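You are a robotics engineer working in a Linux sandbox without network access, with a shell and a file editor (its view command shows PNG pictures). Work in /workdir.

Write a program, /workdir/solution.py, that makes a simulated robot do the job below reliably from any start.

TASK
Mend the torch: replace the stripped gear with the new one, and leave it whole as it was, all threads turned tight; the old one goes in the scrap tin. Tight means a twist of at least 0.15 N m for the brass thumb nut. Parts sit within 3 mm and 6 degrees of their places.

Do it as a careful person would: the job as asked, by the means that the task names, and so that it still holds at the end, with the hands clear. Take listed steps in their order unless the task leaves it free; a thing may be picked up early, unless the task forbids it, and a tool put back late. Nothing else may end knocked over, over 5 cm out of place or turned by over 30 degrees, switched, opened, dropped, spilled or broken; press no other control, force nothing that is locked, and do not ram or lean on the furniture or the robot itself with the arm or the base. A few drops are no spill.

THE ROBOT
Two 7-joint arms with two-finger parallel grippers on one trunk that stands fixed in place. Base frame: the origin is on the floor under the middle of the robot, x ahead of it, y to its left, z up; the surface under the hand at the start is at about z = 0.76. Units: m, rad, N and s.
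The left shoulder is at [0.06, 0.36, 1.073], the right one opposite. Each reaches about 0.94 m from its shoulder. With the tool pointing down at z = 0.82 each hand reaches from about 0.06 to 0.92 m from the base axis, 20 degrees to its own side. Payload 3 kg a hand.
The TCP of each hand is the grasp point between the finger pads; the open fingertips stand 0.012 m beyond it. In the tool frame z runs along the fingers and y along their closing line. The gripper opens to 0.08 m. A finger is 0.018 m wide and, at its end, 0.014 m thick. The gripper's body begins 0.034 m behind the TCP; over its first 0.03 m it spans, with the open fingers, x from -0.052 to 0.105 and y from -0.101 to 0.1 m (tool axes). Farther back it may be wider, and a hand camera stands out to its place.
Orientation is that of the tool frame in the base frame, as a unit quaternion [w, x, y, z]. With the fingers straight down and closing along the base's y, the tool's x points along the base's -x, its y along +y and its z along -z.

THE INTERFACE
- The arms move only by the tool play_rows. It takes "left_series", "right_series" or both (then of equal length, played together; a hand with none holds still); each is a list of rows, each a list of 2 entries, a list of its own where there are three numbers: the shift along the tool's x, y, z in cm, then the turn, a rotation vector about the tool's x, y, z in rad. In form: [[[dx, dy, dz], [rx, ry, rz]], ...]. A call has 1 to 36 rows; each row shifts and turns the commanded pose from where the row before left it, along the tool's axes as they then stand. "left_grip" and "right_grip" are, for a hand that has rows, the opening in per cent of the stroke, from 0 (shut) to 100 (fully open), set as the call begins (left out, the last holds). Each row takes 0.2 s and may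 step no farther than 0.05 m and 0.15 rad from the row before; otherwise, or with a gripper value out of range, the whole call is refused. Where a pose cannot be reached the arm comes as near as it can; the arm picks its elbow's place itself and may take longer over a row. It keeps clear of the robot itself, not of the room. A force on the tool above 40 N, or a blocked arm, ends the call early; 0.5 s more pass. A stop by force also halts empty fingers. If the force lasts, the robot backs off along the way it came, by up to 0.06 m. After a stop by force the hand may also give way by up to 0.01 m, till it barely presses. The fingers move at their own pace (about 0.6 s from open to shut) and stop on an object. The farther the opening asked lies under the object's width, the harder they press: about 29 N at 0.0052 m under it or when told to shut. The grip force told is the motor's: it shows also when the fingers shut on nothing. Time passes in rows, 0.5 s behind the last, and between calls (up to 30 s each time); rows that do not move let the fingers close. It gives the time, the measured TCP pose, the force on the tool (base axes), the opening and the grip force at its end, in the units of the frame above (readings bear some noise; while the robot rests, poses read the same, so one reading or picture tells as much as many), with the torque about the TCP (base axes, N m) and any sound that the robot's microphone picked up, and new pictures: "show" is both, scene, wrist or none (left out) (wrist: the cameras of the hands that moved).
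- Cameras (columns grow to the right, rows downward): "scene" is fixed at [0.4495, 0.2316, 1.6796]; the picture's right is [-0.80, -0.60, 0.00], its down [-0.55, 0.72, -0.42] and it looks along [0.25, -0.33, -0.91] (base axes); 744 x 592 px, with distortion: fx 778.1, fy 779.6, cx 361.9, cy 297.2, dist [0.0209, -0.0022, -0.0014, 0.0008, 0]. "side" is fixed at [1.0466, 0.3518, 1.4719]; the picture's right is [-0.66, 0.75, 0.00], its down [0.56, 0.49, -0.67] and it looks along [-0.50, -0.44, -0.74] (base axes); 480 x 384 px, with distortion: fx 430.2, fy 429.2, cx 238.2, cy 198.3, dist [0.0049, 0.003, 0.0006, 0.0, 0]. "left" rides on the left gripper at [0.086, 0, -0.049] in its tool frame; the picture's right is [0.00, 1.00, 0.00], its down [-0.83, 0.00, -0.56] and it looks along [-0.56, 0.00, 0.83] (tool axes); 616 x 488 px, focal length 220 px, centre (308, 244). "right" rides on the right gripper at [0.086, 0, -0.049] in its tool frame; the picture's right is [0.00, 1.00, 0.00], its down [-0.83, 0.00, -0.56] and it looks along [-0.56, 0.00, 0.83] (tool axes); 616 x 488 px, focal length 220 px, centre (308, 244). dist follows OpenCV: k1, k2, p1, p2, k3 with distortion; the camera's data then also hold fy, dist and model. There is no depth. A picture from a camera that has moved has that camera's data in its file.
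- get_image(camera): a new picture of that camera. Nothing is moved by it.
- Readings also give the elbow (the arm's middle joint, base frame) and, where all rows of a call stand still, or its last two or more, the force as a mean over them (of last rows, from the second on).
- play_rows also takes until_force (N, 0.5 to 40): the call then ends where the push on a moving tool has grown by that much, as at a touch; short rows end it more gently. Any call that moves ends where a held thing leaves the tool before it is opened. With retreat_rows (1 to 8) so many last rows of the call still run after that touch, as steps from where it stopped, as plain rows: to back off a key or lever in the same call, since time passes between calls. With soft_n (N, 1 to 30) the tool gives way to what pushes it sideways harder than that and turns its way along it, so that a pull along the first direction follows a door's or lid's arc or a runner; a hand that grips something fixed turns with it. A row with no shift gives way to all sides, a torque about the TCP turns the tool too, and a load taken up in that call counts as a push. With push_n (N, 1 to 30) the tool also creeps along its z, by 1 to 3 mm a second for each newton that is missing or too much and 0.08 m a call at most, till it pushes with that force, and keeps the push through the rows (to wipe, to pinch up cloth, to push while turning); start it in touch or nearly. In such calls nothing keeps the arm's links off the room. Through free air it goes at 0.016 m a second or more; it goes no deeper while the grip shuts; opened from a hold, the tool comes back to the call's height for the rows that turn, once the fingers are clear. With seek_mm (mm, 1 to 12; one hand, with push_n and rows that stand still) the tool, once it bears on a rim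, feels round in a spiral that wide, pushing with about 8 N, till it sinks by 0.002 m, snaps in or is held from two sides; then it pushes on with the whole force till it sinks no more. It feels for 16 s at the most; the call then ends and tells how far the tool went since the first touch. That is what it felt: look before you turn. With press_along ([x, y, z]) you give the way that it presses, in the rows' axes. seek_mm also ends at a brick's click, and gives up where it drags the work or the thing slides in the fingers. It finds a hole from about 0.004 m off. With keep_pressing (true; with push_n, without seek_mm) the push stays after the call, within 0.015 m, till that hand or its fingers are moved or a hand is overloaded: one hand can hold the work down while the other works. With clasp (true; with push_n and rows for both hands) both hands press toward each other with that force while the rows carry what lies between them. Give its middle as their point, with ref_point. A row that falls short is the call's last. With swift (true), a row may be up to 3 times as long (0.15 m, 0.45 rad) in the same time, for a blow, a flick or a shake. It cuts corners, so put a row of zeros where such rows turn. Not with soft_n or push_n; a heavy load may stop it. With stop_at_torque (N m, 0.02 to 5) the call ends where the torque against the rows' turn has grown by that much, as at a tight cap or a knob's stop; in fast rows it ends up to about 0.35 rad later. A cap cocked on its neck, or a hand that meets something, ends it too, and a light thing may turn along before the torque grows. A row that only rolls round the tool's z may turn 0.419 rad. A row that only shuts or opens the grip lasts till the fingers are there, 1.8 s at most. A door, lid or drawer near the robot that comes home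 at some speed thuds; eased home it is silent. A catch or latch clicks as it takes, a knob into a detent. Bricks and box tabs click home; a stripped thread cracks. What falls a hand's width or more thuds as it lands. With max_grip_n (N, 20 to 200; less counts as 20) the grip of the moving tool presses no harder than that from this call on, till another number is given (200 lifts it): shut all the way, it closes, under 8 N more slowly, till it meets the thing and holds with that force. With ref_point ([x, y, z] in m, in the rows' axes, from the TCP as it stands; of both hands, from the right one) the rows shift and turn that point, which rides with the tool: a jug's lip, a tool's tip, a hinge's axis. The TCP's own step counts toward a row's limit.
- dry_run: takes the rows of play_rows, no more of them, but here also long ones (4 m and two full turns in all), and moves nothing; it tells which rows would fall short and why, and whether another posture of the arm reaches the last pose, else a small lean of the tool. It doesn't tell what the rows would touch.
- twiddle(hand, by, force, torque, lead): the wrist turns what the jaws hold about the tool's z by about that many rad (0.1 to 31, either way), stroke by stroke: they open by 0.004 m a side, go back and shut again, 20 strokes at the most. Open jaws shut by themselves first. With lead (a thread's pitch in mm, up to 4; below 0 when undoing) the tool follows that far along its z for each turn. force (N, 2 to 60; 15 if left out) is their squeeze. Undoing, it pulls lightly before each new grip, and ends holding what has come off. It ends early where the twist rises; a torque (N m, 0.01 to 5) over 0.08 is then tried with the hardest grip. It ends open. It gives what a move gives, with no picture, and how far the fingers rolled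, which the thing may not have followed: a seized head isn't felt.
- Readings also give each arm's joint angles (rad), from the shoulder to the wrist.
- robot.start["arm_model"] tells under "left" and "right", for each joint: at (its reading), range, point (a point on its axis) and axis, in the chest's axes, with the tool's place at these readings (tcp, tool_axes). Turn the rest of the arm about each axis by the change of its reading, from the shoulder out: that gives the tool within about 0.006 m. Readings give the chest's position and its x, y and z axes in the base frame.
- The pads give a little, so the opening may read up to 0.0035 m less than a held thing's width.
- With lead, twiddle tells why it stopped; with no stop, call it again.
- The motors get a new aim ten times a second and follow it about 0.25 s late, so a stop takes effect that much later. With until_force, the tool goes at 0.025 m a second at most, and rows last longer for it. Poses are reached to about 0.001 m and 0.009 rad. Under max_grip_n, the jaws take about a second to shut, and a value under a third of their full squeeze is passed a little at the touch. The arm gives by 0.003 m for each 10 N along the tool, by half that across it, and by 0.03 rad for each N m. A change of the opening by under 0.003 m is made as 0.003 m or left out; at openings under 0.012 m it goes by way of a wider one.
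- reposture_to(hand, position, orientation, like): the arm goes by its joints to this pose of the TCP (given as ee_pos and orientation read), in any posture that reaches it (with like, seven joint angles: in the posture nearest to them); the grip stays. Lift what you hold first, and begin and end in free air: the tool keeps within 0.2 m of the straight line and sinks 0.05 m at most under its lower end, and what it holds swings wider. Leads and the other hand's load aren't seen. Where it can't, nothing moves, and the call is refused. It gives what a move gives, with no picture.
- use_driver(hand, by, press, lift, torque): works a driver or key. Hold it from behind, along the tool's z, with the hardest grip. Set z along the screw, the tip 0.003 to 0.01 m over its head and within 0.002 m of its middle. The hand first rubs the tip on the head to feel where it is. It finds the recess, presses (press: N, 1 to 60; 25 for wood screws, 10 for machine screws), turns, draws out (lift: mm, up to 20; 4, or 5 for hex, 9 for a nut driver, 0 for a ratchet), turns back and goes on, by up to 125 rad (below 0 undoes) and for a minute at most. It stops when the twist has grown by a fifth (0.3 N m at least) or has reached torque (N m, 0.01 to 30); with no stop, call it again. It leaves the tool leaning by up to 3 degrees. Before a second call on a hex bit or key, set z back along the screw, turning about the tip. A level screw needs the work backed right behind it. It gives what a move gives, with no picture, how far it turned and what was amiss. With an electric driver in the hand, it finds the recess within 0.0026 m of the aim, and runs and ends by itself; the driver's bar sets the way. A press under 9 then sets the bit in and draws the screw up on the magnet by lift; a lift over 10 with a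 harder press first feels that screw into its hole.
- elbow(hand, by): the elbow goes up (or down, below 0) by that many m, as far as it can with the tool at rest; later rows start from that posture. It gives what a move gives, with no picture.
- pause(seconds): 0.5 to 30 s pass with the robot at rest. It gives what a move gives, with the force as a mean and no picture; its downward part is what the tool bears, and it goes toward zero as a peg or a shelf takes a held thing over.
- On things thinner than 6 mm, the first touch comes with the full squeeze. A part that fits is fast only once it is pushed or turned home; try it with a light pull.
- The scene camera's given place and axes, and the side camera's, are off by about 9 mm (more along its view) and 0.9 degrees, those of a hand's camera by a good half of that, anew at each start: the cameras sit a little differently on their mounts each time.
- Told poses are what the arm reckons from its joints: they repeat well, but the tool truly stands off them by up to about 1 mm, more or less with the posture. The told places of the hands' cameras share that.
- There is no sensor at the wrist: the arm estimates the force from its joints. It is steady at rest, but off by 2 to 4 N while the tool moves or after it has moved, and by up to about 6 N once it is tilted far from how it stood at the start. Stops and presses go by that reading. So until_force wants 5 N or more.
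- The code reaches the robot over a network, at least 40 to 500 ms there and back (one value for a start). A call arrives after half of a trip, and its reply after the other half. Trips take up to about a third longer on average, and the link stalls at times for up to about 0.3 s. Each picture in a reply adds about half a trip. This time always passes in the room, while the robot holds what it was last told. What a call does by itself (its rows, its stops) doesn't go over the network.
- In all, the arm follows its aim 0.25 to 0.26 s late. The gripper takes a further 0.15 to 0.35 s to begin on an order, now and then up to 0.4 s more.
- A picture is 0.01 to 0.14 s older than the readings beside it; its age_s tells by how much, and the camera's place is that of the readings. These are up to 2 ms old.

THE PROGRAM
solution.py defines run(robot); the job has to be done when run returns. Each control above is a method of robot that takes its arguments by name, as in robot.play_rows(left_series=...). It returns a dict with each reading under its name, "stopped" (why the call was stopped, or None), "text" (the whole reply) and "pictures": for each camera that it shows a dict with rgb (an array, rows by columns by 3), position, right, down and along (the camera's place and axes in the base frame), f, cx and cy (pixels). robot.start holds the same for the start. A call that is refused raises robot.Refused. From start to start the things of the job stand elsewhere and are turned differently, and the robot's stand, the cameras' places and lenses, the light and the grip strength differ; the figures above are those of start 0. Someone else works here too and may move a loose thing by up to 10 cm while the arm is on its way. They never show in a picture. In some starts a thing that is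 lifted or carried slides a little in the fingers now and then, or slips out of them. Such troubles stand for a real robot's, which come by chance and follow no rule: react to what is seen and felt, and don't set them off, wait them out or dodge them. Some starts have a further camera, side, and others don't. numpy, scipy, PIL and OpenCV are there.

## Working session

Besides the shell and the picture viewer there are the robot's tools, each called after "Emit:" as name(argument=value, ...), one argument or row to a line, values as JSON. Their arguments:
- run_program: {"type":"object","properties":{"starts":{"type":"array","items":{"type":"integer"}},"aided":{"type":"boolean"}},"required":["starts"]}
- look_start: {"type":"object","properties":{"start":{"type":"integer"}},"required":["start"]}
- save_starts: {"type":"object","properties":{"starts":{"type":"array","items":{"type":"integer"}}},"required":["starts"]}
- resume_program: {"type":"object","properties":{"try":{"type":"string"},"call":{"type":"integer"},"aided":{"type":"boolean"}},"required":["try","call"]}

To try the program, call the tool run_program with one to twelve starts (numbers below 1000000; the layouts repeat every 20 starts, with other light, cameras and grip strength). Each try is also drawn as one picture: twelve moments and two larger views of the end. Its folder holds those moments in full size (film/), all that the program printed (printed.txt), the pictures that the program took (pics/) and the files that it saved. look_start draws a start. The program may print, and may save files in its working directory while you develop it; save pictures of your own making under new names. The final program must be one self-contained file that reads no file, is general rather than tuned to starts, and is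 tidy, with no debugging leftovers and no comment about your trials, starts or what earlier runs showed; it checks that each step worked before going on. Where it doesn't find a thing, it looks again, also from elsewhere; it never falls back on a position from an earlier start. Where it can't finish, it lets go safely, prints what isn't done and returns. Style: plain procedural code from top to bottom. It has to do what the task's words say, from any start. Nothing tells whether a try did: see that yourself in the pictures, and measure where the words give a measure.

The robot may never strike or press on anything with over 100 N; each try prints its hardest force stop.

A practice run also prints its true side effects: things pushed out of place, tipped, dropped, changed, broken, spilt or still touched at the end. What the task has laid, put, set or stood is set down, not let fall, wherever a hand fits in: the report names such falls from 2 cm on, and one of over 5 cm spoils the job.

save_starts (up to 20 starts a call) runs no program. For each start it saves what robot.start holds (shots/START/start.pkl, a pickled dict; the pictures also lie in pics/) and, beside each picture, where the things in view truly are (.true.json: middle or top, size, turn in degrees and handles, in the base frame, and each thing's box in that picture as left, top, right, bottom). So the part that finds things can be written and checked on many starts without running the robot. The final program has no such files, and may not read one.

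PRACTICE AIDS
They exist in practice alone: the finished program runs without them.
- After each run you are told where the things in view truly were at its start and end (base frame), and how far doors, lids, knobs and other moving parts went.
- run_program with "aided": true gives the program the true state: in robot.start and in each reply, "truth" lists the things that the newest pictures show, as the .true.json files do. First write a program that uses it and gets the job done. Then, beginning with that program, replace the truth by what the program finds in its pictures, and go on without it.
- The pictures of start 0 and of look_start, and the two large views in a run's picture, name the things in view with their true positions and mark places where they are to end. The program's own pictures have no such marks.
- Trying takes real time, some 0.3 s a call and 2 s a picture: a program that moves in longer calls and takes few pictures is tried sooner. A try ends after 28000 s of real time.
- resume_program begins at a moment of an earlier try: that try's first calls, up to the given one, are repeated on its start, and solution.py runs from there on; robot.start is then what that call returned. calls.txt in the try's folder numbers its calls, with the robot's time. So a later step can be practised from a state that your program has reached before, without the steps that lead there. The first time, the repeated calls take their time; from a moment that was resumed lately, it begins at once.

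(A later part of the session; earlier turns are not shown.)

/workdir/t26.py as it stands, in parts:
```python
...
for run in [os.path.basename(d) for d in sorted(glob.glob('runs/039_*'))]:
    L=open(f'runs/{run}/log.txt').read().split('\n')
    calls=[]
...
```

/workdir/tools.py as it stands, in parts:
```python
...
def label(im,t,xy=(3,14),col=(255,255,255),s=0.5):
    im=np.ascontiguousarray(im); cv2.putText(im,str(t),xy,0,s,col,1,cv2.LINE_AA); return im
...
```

```bash
cd /workdir && for f in runs/0{14,16,18,23,28,35,39}_*/log.txt; do r=$(grep -n "find \(left\|right\) .*" $f | head -0); awk -v f=$f '/STOP:/ && /(left the|leaves|slip|no longer|lost)/{print f, substr($0,1,200)}' $f; done | sed 's/runs\///; s/\/log.txt//' | cut -c1-260 | head -40
```

```text
016_start32       #131 [294] l n=17   (716.6 297.3 869.1 y81.6) F=[-0.4, -2.6, 0.0] Tz=-0.03 w=0.0 g=29.3 STOP: stopped in row 9 (left hand): the held thing left the tool; the commanded pose is now the measured o
016_start35       #229 [460] l n=16   (716.2 171.3 855.0 y-34.4) F=[1.3, 0.4, 2.4] Tz=0.03 w=0.0 g=25.9 STOP: stopped in row 9 (left hand): the held thing left the tool; the commanded pose is now the measured one
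016_start35       #240 [479] l n=14   (751.8 64.9 852.9 y-88.9) F=[0.3, 0.0, 2.0] Tz=0.28 w=0.0066 g=0.0 STOP: stopped in row 6 (left hand): the held thing left the tool; the commanded pose is now the measured on
018_start43       #458 [888] l n=1  {'show': 'wrist'} (578.7 357.3 796.6 y-45.0) F=[-0.2, -1.2, 0.8] Tz=0.1 w=0.0 g=30.3 STOP: stopped in row 1 (left hand): the held thing left the tool; the commanded pose is now
018_start47       #455 [974] l n=5   (713.9 139.6 798.3 y-0.3) F=[0.2, -1.2, -1.7] Tz=0.12 w=0.0166 g=0.0 STOP: stopped in row 5 (left hand): the held thing left the tool; the commanded pose is now the measured o
018_start49     #301 [629] l n=18   (743.3 322.6 893.6 y-4.5) F=[0.0, 0.3, 0.3] Tz=0.04 w=0.0 g=30.1 STOP: stopped in row 4 (left hand): the held thing left the tool; the commanded pose is now the measured one 
018_start54       #219 [454] l n=18   (753.8 93.5 853.6 y-88.9) F=[-2.1, -0.3, -0.5] Tz=0.09 w=0.0 g=33.3 STOP: stopped in row 11 (left hand): the held thing left the tool; the commanded pose is now the measured 
018_start54       #307 [612] l n=5   (797.5 449.2 834.7 y-29.8) F=[-0.1, -0.3, -1.8] Tz=-0.05 w=0.0 g=12.5 STOP: stopped in row 5 (left hand): the held thing left the tool; the commanded pose is now the measured 
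028_start61     #317 [646] l n=31   (819.4 406.5 860.3 y-120.0) F=[1.0, -2.5, -0.5] Tz=-0.27 w=0.0066 g=0.0 STOP: stopped in row 4 (left hand): the held thing left the tool; the commanded pose is now the measured
028_start61     #348 [714] l n=21   (789.5 291.4 864.0 y11.0) F=[1.7, -0.9, 0.5] Tz=-0.1 w=0.0012 g=0.0 STOP: stopped in row 12 (left hand): the held thing left the tool; the commanded pose is now the measured on
028_start65       #215 [439] l n=13   (578.9 48.2 812.5 y0.0) F=[1.2, 0.2, 1.4] Tz=-0.02 w=0.0038 g=0.0 STOP: stopped in row 13 (left hand): the held thing left the tool; the commanded pose is now the measured on
028_start69     #251 [550] l n=12   (708.7 61.1 853.1 y-97.8) F=[-1.3, 1.6, 1.7] Tz=0.09 w=0.0056 g=0.1 STOP: stopped in row 7 (left hand): the held thing left the tool; the commanded pose is now the measured one
028_start69     #650 [1282] r n=12   (715.7 -57.3 836.8 y39.5) F=[2.2, 1.3, 0.1] Tz=0.01 w=0.0 g=11.0 STOP: stopped in row 3 (right hand): the held thing left the tool; the commanded pose is now the measured one 
035_start73       #183 [355] l n=7   (639.2 186.2 865.6 y69.4) F=[-1.4, 0.8, -1.3] Tz=0.11 w=0.0 g=23.2 STOP: stopped in row 7 (left hand): the held thing left the tool; the commanded pose is now the measured one
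035_start75       #28 [84] l n=4   (682.3 101.8 813.1 y0.1) F=[-1.1, -0.1, -0.5] Tz=-0.06 w=0.0 g=0.8 STOP: stopped in row 3 (left hand): the held thing left the tool; the commanded pose is now the measured one 
035_start75         #229 [531] l n=13   (768.2 137.5 867.3 y-88.3) F=[-0.7, -1.1, -0.1] Tz=-0.07 w=0.0048 g=0.2 q=[ 0.3  0.8 -0.   1.3  0.   1.  -1.2] STOP: stopped in row 9 (left hand): the held thing left the t
035_start77     #512 [981] l n=24   (610.6 -82.8 866.2 y8.7) F=[0.8, -1.7, 1.1] Tz=-0.05 w=0.0 g=27.3 q=[ 0.5  0.7  0.3  1.5 -0.2  0.9  1. ] STOP: stopped in row 12 (left hand): the held thing left the tool; the 
035_start81       #247 [540] l n=22   (835.1 426.6 835.8 y-90.0) F=[-2.2, -0.1, -0.3] Tz=-0.03 w=0.0 g=3.9 q=[-0.1  1.1  0.1  1.  -0.1  1.1 -1.6] STOP: stopped in row 21 (left hand): the held thing left the tool;
035_start81         #513 [1003] l n=7   (710.9 -73.3 809.5 y-167.2) F=[0.1, -2.7, 0.2] Tz=-0.06 w=0.0 g=25.5 STOP: stopped in row 6 (left hand): the held thing left the tool; the commanded pose is now the measure
039_start83     #299 [594] l n=25   (693.5 330.9 973.8 y90.2) F=[-0.2, 0.2, 0.2] Tz=0.01 w=0.0 g=22.3 q=[ 1.1  0.8 -1.2  1.8  0.8  1.2  1.1] STOP: stopped in row 12 (left hand): the held thing left the tool; the 
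039_start84     #310 [603] l n=20   (639.6 314.8 866.2 y-29.7) F=[0.7, 0.2, 0.8] Tz=-0.08 w=0.0 g=23.3 q=[ 0.8  0.5 -0.7  2.1  0.5  0.7 -0.8] STOP: stopped in row 7 (left hand): the held thing left the tool; the 
039_start90       #128 [250] l n=11   (623.4 96.1 869.1 y62.4) F=[0.6, -0.7, -1.2] Tz=-0.09 w=0.0 g=24.4 q=[ 1.1  0.6 -0.8  1.9  0.6  0.8  1.1] STOP: stopped in row 6 (left hand): the held thing left the tool; th
039_start97       #248 [466] l n=22   (594.2 51.0 891.2 y-78.2) F=[2.4, -0.9, 0.8] Tz=0.09 w=0.0 g=30.4 q=[ 1.3  0.6 -0.8  1.9  0.6  0.8 -1.2] STOP: stopped in row 6 (left hand): the held thing left the tool; the
```

```bash
cd /workdir && for f in runs/0{16,18,23,28,35,39}_*/log.txt; do awk -v f=$f '/STOP:/ && /left the tool/{a=1} a&&/look@.* held/{print f, $0; a=0}' $f; done | sed 's/runs\///; s/\/log.txt//' | tr -s ' ' | cut -c1-120; ls -d runs/0{16,18,23,28,35,39}_* | wc -l; for s in 102 104 105 110; do echo "=== $s"; grep -A2 "DROP cover" runs/042_start$s/log.txt | grep "DROP\|look@" | tr -s ' ' | cut -c1-150;  done
```

```text
016_start32 look@132 held head nut err [ 0.9 24.4 92.1] tilt 0 w=0.0
016_start35 look@230 held bridge err [14. 1.1 73.6] -10.6 tilt 0 w=0.0
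016_start35 look@241 held old gear err [ -4.5 -31.3 61.1] tilt 15 w=0.0
018_start43 look@458 held tail nut err [ 0.6 0.1 19.8] tilt 0 w=0.0
018_start47 look@456 held tail nut err [ 0.6 -0.5 20.9] tilt 0 w=0.0
018_start49 look@302 held cover err [ 0.3 -12.4 78.9] -2.3 tilt 0 w=0.0
018_start54 look@220 held bridge err [ 0.2 -30.8 73. ] 7.9 tilt 0 w=0.0
018_start54 look@308 held cover err [ 1.3 -0.8 20.6] 0.1 tilt 0 w=0.0
028_start61 look@318 held head nut err [-40.2 -4.8 81.8] tilt 180 w=0.0004
028_start61 look@349 held head nut err [ 5.3 -63.7 87.9] tilt 180 w=0.0012
028_start65 look@216 held bridge err [-1.2 -0. 30.6] 5.0 tilt 0 w=0.0
028_start69 look@252 held new gear err [16. 30. 72.5] tilt 0 w=0.0
028_start69 look@651 held old gear err [ 9.7 3.1 54.7] tilt 0 w=0.0
035_start73 look@184 held head nut w=0.0
035_start75 look@29 held new gear w=0.0
035_start75 look@230 held cover w=0.0
035_start77 look@513 held tail nut w=0.0
035_start81 look@248 held old gear w=0.0
035_start81 look@514 held tail nut w=0.0
039_start83 look@300 held head nut w=0.0
039_start84 look@311 held head nut w=0.0
039_start90 look@129 held tail nut w=0.0
039_start97 look@249 held cover w=0.0
72
=== 102
 DROP cover (641.5 290.2 837.0 y-114.3) w 0.0
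 look@217 held cover err [329.3 43.1 837.2] -178.3 tilt 90 w=0.0
=== 104
 DROP cover (641.7 56.1 817.8 y-83.8) w 0.0
 look@221 held cover err [-0.9 1. 45.9] 0.2 tilt 0 w=0.0
 DROP cover (511.6 40.0 836.4 y-83.9) w 0.0
=== 105
 DROP cover (620.5 146.7 827.6 y-64.1) w 0.0
 look@278 held cover err [ 1. -0.2 55.1] -0.1 tilt 0 w=0.0
 DROP cover (592.5 200.9 838.1 y-60.8) w 0.0
 look@468 held cover err [27.8 16. 72.1] 4.2 tilt 50 w=0.0
=== 110
 DROP cover (649.8 289.1 836.5 y-42.3) w 0.0
 look@238 held cover err [-44. -52.9 76.6] 5.6 tilt 88 w=0.0
```

```bash
cd /workdir && for f in runs/042_*/log.txt; do awk -v f=$f '/DROP/{a=1; d=$0} a&&/look@.* held/{print f, d, $0; a=0}' $f; done | sed 's/runs\/042_start//; s/\/log.txt//; s/DROP//; s/w 0.0.* err/err/; s/w=.*//' | tr -s ' ' | sort -k2,3 -s | cut -c1-120
```

```text
104 bridge (593.4 -4.1 832.7 y-20.9) err [ 8.2 -1.3 72.6] -10.8 tilt 0 
111 bridge (594.3 87.6 803.8 y-59.7) err [-0.5 -1.2 43.9] -0.7 tilt 0 
117 bridge (600.1 276.8 831.3 y-26.7) err [-7.5 1. 71.4] 5.3 tilt 0 
105 bridge (610.4 167.3 832.6 y-63.9) err [ 0.9 -0.3 41.8] 1.0 tilt 0 
105 bridge (612.0 168.4 813.5 y-63.4) err [ 0.2 -0.4 13.9] 0.6 tilt 0 
103 bridge (625.9 153.4 833.0 y-59.5) err [29.2 6.3 73. ] 31.5 tilt 15 
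111 bridge (632.9 133.8 832.7 y-61.9) err [ 19.9 103.8 72.7] 25.1 tilt 180 
104 bridge (635.4 69.4 833.5 y-76.9) err [ 45. 107.3 73.6] 10.1 tilt 12 
100 bridge (652.7 -62.0 833.0 y-14.0) err [-0.3 -1.1 73. ] -3.0 tilt 0 
113 bridge (656.8 147.3 833.0 y-74.0) err [-41.5 36.6 73.1] -61.0 tilt 0 
107 bridge (658.1 318.8 820.9 y-88.6) err [-0.3 -0. 29.8] 0.4 tilt 0 
107 bridge (661.2 318.6 797.7 y-88.0) err [0.9 0.3 6.1] -0.0 tilt 0 
106 bridge (686.2 222.9 832.7 y-54.8) err [26.5 -7.1 73. ] 86.2 tilt 12 
100 bridge (700.4 31.5 833.0 y-79.3) err [ 0.2 -1.8 41.8] 0.6 tilt 0 
118 bridge (722.1 221.6 857.6 y-96.0) err [ 15.1 45.9 100.5] -150.1 tilt 173 
104 cover (511.6 40.0 836.4 y-83.9) err [269. 108.6 837. ] 36.0 tilt 0 
107 cover (544.2 288.4 839.2 y-87.8) err [118.6 3.8 79.1] -0.3 tilt 0 
117 cover (574.9 148.1 793.9 y-67.2) err [-0.3 -1.8 22. ] -0.2 tilt 0 
105 cover (592.5 200.9 838.1 y-60.8) err [27.8 16. 72.1] 4.2 tilt 50 
105 cover (620.5 146.7 827.6 y-64.1) err [ 1. -0.2 55.1] -0.1 tilt 0 
100 cover (623.8 -10.0 836.7 y-79.1) err [81.1 14.4 78.9] -0.0 tilt 0 
113 cover (635.4 140.1 808.6 y-95.6) err [12.1 4.8 36.5] 0.5 tilt 22 
102 cover (641.5 290.2 837.0 y-114.3) err [329.3 43.1 837.2] -178.3 tilt 90 
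104 cover (641.7 56.1 817.8 y-83.8) err [-0.9 1. 45.9] 0.2 tilt 0 
103 cover (646.7 133.2 837.3 y-88.3) err [ 8. 2.4 66. ] 0.6 tilt 22 
110 cover (649.8 289.1 836.5 y-42.3) err [-44. -52.9 76.6] 5.6 tilt 88 
107 cover (657.6 378.3 837.8 y-123.6) err [51.2 44.4 78.3] 0.4 tilt 20 
111 cover (663.2 137.6 823.0 y-63.1) err [ 0.5 0.8 51.2] 0.9 tilt 0 
100 cover (706.3 8.6 822.7 y-78.3) err [-0.1 -1.9 50.8] -0.3 tilt 0 
106 cover (717.8 292.5 837.2 y-62.2) err [-25.8 60.4 77.2] -26.3 tilt 16 
118 cover (748.6 52.5 836.5 y-104.1) err [-1.6 1.9 64.2] -0.1 tilt 0 
110 head nut (607.8 297.1 852.4 y79.3) err [ 0.7 0.4 35.1] tilt 0 
100 new gear (702.5 17.3 792.2 y-78.7) err [-0.7 -1.5 8.9] tilt 0 
103 new gear (668.9 49.4 831.6 y-44.5) err [-21.7 11.8 83.8] tilt 137 
104 new gear (640.5 65.0 777.5 y-83.4) err [-0.1 -0.1 5.4] tilt 0 
105 new gear (617.0 156.0 777.8 y-63.4) err [-0. -0. 5.4] tilt 0 
106 new gear (721.2 234.3 820.9 y-88.2) err [ 0.7 -1.1 21. ] tilt 0 
107 new gear (658.5 305.4 812.5 y-88.5) err [ 0.4 -0.4 19.5] tilt 0 
111 new gear (658.8 145.1 817.4 y-62.7) err [ 1.4 -1.2 20.3] tilt 0 
100 old gear (703.7 18.0 832.1 y-78.4) err [ 0.4 -1.4 60. ] tilt 0 
103 old gear (649.2 158.8 831.8 y-89.1) err [ 0.2 -0.1 59.8] tilt 0 
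104 old gear (627.6 -44.8 832.0 y-86.3) err [ 0.3 10.2 72.1] tilt 22 
105 old gear (616.5 154.4 816.9 y-64.1) err [-0.2 -1.4 45. ] tilt 0 
106 old gear (718.2 235.9 804.9 y-89.3) err [-0.5 0.5 32.8] tilt 0 
107 old gear (651.2 246.8 831.9 y-79.9) err [ 1.2 2.7 60.9] tilt 13 
111 old gear (655.2 -53.1 831.1 y-60.8) err [-21.7 -12.9 73.1] tilt 16 
113 old gear (630.5 70.0 831.8 y-83.7) err [-52.8 -67.7 72.8] tilt 26 
100 tail nut (613.0 -180.7 835.6 y0.3) err [-0.4 -0.9 75.6] tilt 0 
102 tail nut (594.1 -19.8 836.3 y60.3) err [ 0.1 -0.2 76.7] tilt 0 
103 tail nut (623.1 72.7 848.5 y58.7) err [-0.8 0.9 31.5] tilt 0 
105 tail nut (610.2 -57.4 852.5 y38.8) err [-20.7 14.8 92.4] tilt 180 
```

```bash
cd /workdir && cat dev.py | head -70; ls runs/042_start117 runs/042_start117/film; ls runs/042_start117/pics | tail -4; tail -5 runs/042_start117/calls.txt | cut -c1-150
```

```text
import sys,glob,os,pickle,time,json; sys.path.insert(0,'/workdir')
for f in sorted(glob.glob('/workdir/src/*.py')): exec(compile(open(f).read(),f,'exec'))
from tools import tile,label,zoom,start,truth
from PIL import Image
np.set_printoptions(precision=2,suppress=True,linewidth=200)
def rundir(r): return sorted(glob.glob(f'/workdir/runs/{r}'))[-1]
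def picfiles(run,h): return [f for f in sorted(glob.glob(f'{rundir(run)}/pics/*_{h}.png'),key=lambda f:int(f.split('/')[-1].split('_')[0])) if not f.endswith(f'/000_{h}.png')]
def PV(run,h,k,opening,tool=None):
    f=picfiles(run,h)[k]
    if tool is None:
        c=json.load(open(f[:-4]+'.json')); tool=twist(c['position'],Rotation.from_matrix(np.transpose([c[a] for a in('right','down','along')])).as_rotvec())@inv(LENS)
    v=make_view(h,np.array(Image.open(f).convert('RGB')),tool,opening); v['name']=run[:3]+run[9:]+f' {h[0]}{k}'; return v
def drawfit(v,names,k=3,pad=25,box_=None,poses=None):
    P,n,st,src=visible_edges(v,names,poses or where); uv=pixels(camera_of(v),P)
    if len(P)==0: return v['rgb'].copy()
    o,c=find_edges(v['image'],uv,n,st,3)
    x0,y0=np.maximum(uv.min(0)-pad,0).astype(int); x1,y1=np.minimum(uv.max(0)+pad,[616,488]).astype(int)
    if box_: x0,y0,x1,y1=box_
    z=zoom(v['rgb'],x0,y0,x1,y1,k,.8,0)
    for (a,b),oo,cc in zip(uv,o,c): cv2.circle(z,(int((a-x0+.5)*k),int((b-y0+.5)*k)),1,(0,255,0) if cc>0 and abs(oo)<1.5 else (255,0,255),-1)
    return label(z,v.get('name',''),col=(0,255,255))
def fits(run): return pickle.load(open(rundir(run)+'/fits.pkl','rb'))
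_maps={}
def picmap(run):
    if run not in _maps:
        fs=sorted([f for f in glob.glob(f'{rundir(run)}/pics/*.png') if f.endswith(('left.png','right.png')) and not f.split('/')[-1].startswith('000')],key=lambda f:int(f.split('/')[-1].split('_')[0]))
        import re
        L=[(int(n),int(k)) for n,k in re.findall(r'#(\d+) \[\d+\] . n=(\d+)',open(rundir(run)+'/log.txt').read())]
        cov={c for n,k in L for c in range(n-(k+35)//36+1,n+1)}; first=min(cov)
        looks=[c for c in range(first,max(cov)+3) if c not in cov]
        if first>2:
            looks=[c for c in looks if c<=max(max(cov),max(F['views'][-1]['call'] for F in fits(run)))]; fs=fs[-len(looks):]
        _maps[run]=dict(zip(looks,fs))
    return _maps[run]
def loadview(run,v):
    f=v.get('file') and rundir(run)+'/'+v['file'] or picmap(run)[v['call']]
    w=make_view(v['hand'],np.array(Image.open(f).convert('RGB')),v['tool'],v['opening']); w['name']=f"{run[:3]}s{run[9:]}@{v['call']}"; w['truth']=v['truth']; w['call']=v['call']; w['file']=f
    return w
def restore(run,F):
    where.clear(); where.update(F['where']); mount.update(F['mount']); return [loadview(run,v) for v in F['views']]
def posed(names,pose): return {**where,**{n:pose@inv(where[names[0]])@where[n] for n in names}}
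runs/042_start117:
calls.txt
ck1.pkl
ck2.pkl
ck3.pkl
ck4.pkl
ck5.pkl
ck6.pkl
ck7.pkl
film
film.png
fits.pkl
log.txt
pics
printed.txt
solution.py

runs/042_start117/film:
00_0s.png
01_31s.png
02_65s.png
03_90s.png
04_114s.png
05_147s.png
06_189s.png
07_239s.png
08_299s.png
09_375s.png
10_467s.png
11_567s.png
300_left.json
300_left.png
302_left.json
302_left.png
259 557.6 s play_rows
260 559.8 s play_rows
261 563.6 s play_rows
262 565.0 s play_rows
263 566.6 s play_rows
```

```bash
cd /workdir && cat > t28.py <<'E'
from dev import *
import re
ims=[]
for s in (117,105,113,103,111,118):
    d=f'runs/042_start{s}'
    fs=sorted(glob.glob(d+'/pics/*_left.png'),key=lambda f:int(f.split('/')[-1].split('_')[0]))
    # last picture taken at a drop site: lowest camera among the last 12
    f=min(fs[-10:],key=lambda f:json.load(open(f[:-4]+'.json'))['position'][2])
    ims.append(label(np.array(Image.open(f).convert('RGB')),str(s)))
Image.fromarray(np.vstack([np.hstack(ims[:3]),np.hstack(ims[3:])])).save('v/a.png')
E
python3 t28.py
```

```text
(no output)
```

View /workdir/v/a.png

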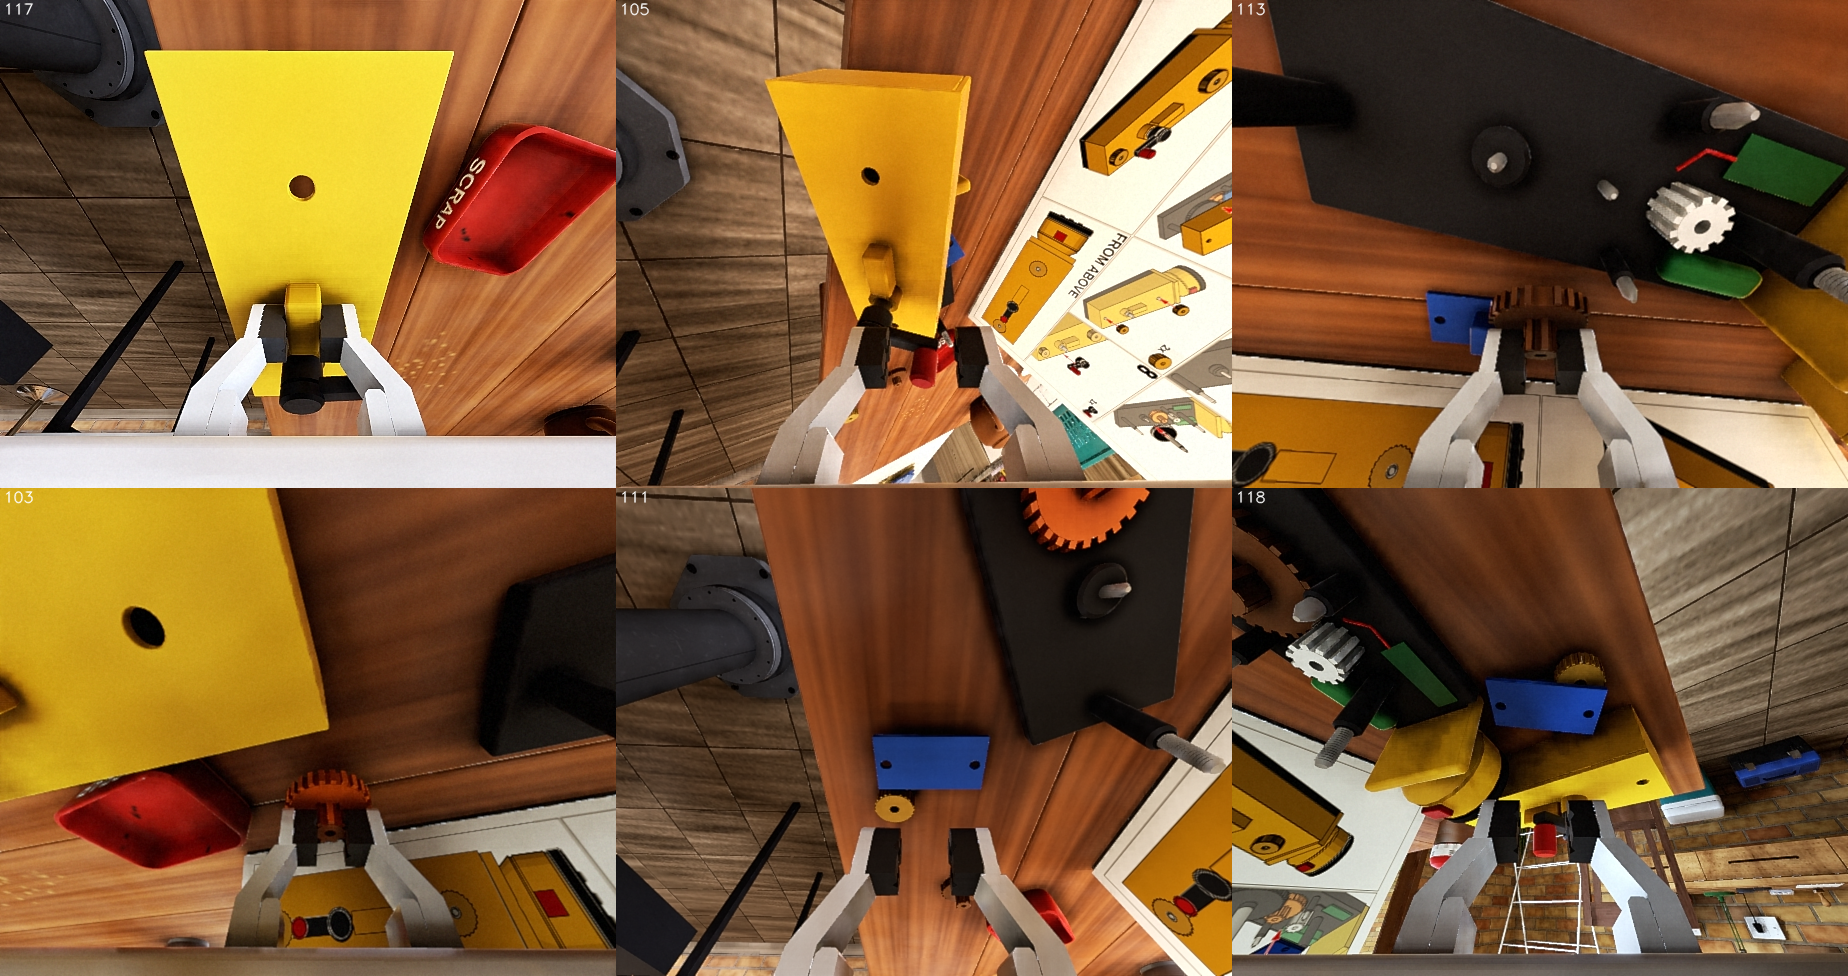

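```bash
cd /workdir && for f in runs/0{23,28,35,39}_*/log.txt; do awk -v f=$f '/> insert cover/{a=1; s=""; n=0} a&&/fit@.* body/{n++; match($0,/q=[0-9.]+/); q=substr($0,RSTART+2,4); match($0,/d=\[[^]]*\]/); d=substr($0,RSTART+3,RLENGTH-4); split(d,e," "); s=s" "q; if(n==3) s=s"("e[1]","e[2]","e[6]")"} a&&/< insert/{print substr(f,6,12), s; a=0}' $f; done | cut -c1-90 | paste - - | column -t -s$'\t'
```

```text
bash: column: command not found
```

```bash
cd /workdir && for f in runs/0{23,28,35,39}_*/log.txt; do awk -v f=$f '/> insert cover/{a=1; s=""; n=0} a&&/fit@.* body/{n++; match($0,/q=[0-9.]+/); q=substr($0,RSTART+2,4); match($0,/d=\[[^]]*\]/); d=substr($0,RSTART+3,RLENGTH-4); split(d,e," "); if(n>1) s=s" "q; if(n==3) s=s"("e[1]","e[2]","e[6]")"} a&&/< insert/{print substr(f,6,3) substr(f,15,2), s; a=0}' $f; done | cut -c1-70 | paste - - 
```

```text
02321  0.83 0.89(0.3,-0.3,0.4) 0.69 0.72	02332  0.91 0.86(0.3,-0.5,-3.) 0.78 0.64
02345  0.87 0.85(0.2,-0.6,-0.4) 0.70 0.59	02346  0.93 0.85(-0.1,0.,-0.1) 0.68 0.67
02350  0.86 0.84(0.2,-0.,0.8) 0.78 0.67	02351  0.87 0.74(0.4,-0.6,-0.7) 0.84 0.65
02353  0.86 0.80(0.3,-1.2,1.) 0.67 0.42	02355  0.79 0.79(0.4,-0.7,2.1) 0.68 0.58
02357  0.86 0.74(-0.4,0.1,-2.) 0.47 0.62	02358  0.90 0.85(-0.,-0.7,-2.5) 0.68 0.73
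02359  0.85 0.83(-0.2,-0.1,2.8) 0.60 0.65	02852  0.85 0.83(0.4,-0.5,2.5) 0.78 0.63
02860  0.80 0.78(-0.2,0.3,2.6) 0.61 0.68	02861  0.86 0.75(-0.,-0.9,-0.4) 0.63 0.65
02863  0.89 0.92(0.5,-0.2,4.5) 0.80 0.71	02864  0.87 0.75(-0.4,0.2,2.6) 0.48 0.59
02865  0.82 0.64(0.4,-0.1,-0.9) 0.00 0.00	02866  0.87 0.81(-0.2,-0.1,-1.1) 0.62 0.55
02867  0.89 0.76(-0.2,0.3,1.6) 0.77 0.87	02868  0.83 0.79(-0.,-0.4,-0.6) 0.80 0.67
02869  0.86 0.76(-0.6,-0.,-1.) 0.60 0.55	02870  0.83 0.85(0.,0.3,1.6) 0.69 0.59
03571  0.87 0.75(-0.2,0.,1.2) 0.76 0.44	03572  0.89 0.79(-0.6,-0.4,2.) 0.62 0.60
03573  0.83 0.93(0.2,0.2,1.) 0.80 0.00	03574  0.85 0.67(0.4,-0.3,-2.2) 0.67 0.67
03576  0.92 0.80(0.5,-0.4,0.1) 0.76 0.65	03577  0.86 0.82(0.3,-0.9,-0.7) 0.66 0.63
03578  0.88 0.88(-0.2,-0.8,3.2) 0.77 0.61	03579  0.91 0.81(-0.,-0.4,0.8) 0.70 0.77
03580  0.84 0.82(-0.,-0.5,1.1) 0.48 0.53	03581  0.88 0.74(0.3,0.7,7.5) 0.00 0.00
03582  0.85 0.81(-0.,-1.,-2.6) 0.68 0.51 0.88 0.89 0.88 0.62 0.76	03983  0.89 0.79(0.1,-0.,0.2) 0.75 0.72
03984  0.85 0.78(-0.4,0.,3.3) 0.62 0.57	03985  0.89 0.47(0.8,-0.2,4.3) 0.00 0.00
03986  0.91 0.83(0.9,-0.5,2.2) 0.78 0.59	03987  0.80 0.91(0.5,-0.1,5.2) 0.83 0.53
03988  0.90 0.69(0.5,0.,1.4) 0.00 0.00	03990  0.89 0.91(0.1,-0.2,-1.1) 0.78 0.62
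03993  0.89 0.79(-0.,0.,2.2) 0.60 0.67	03996  0.92 0.78(0.7,-0.3,1.9) 0.73 0.80
03999  0.91 0.81(-0.2,-0.7,-1.8) 0.70 0.73	
```

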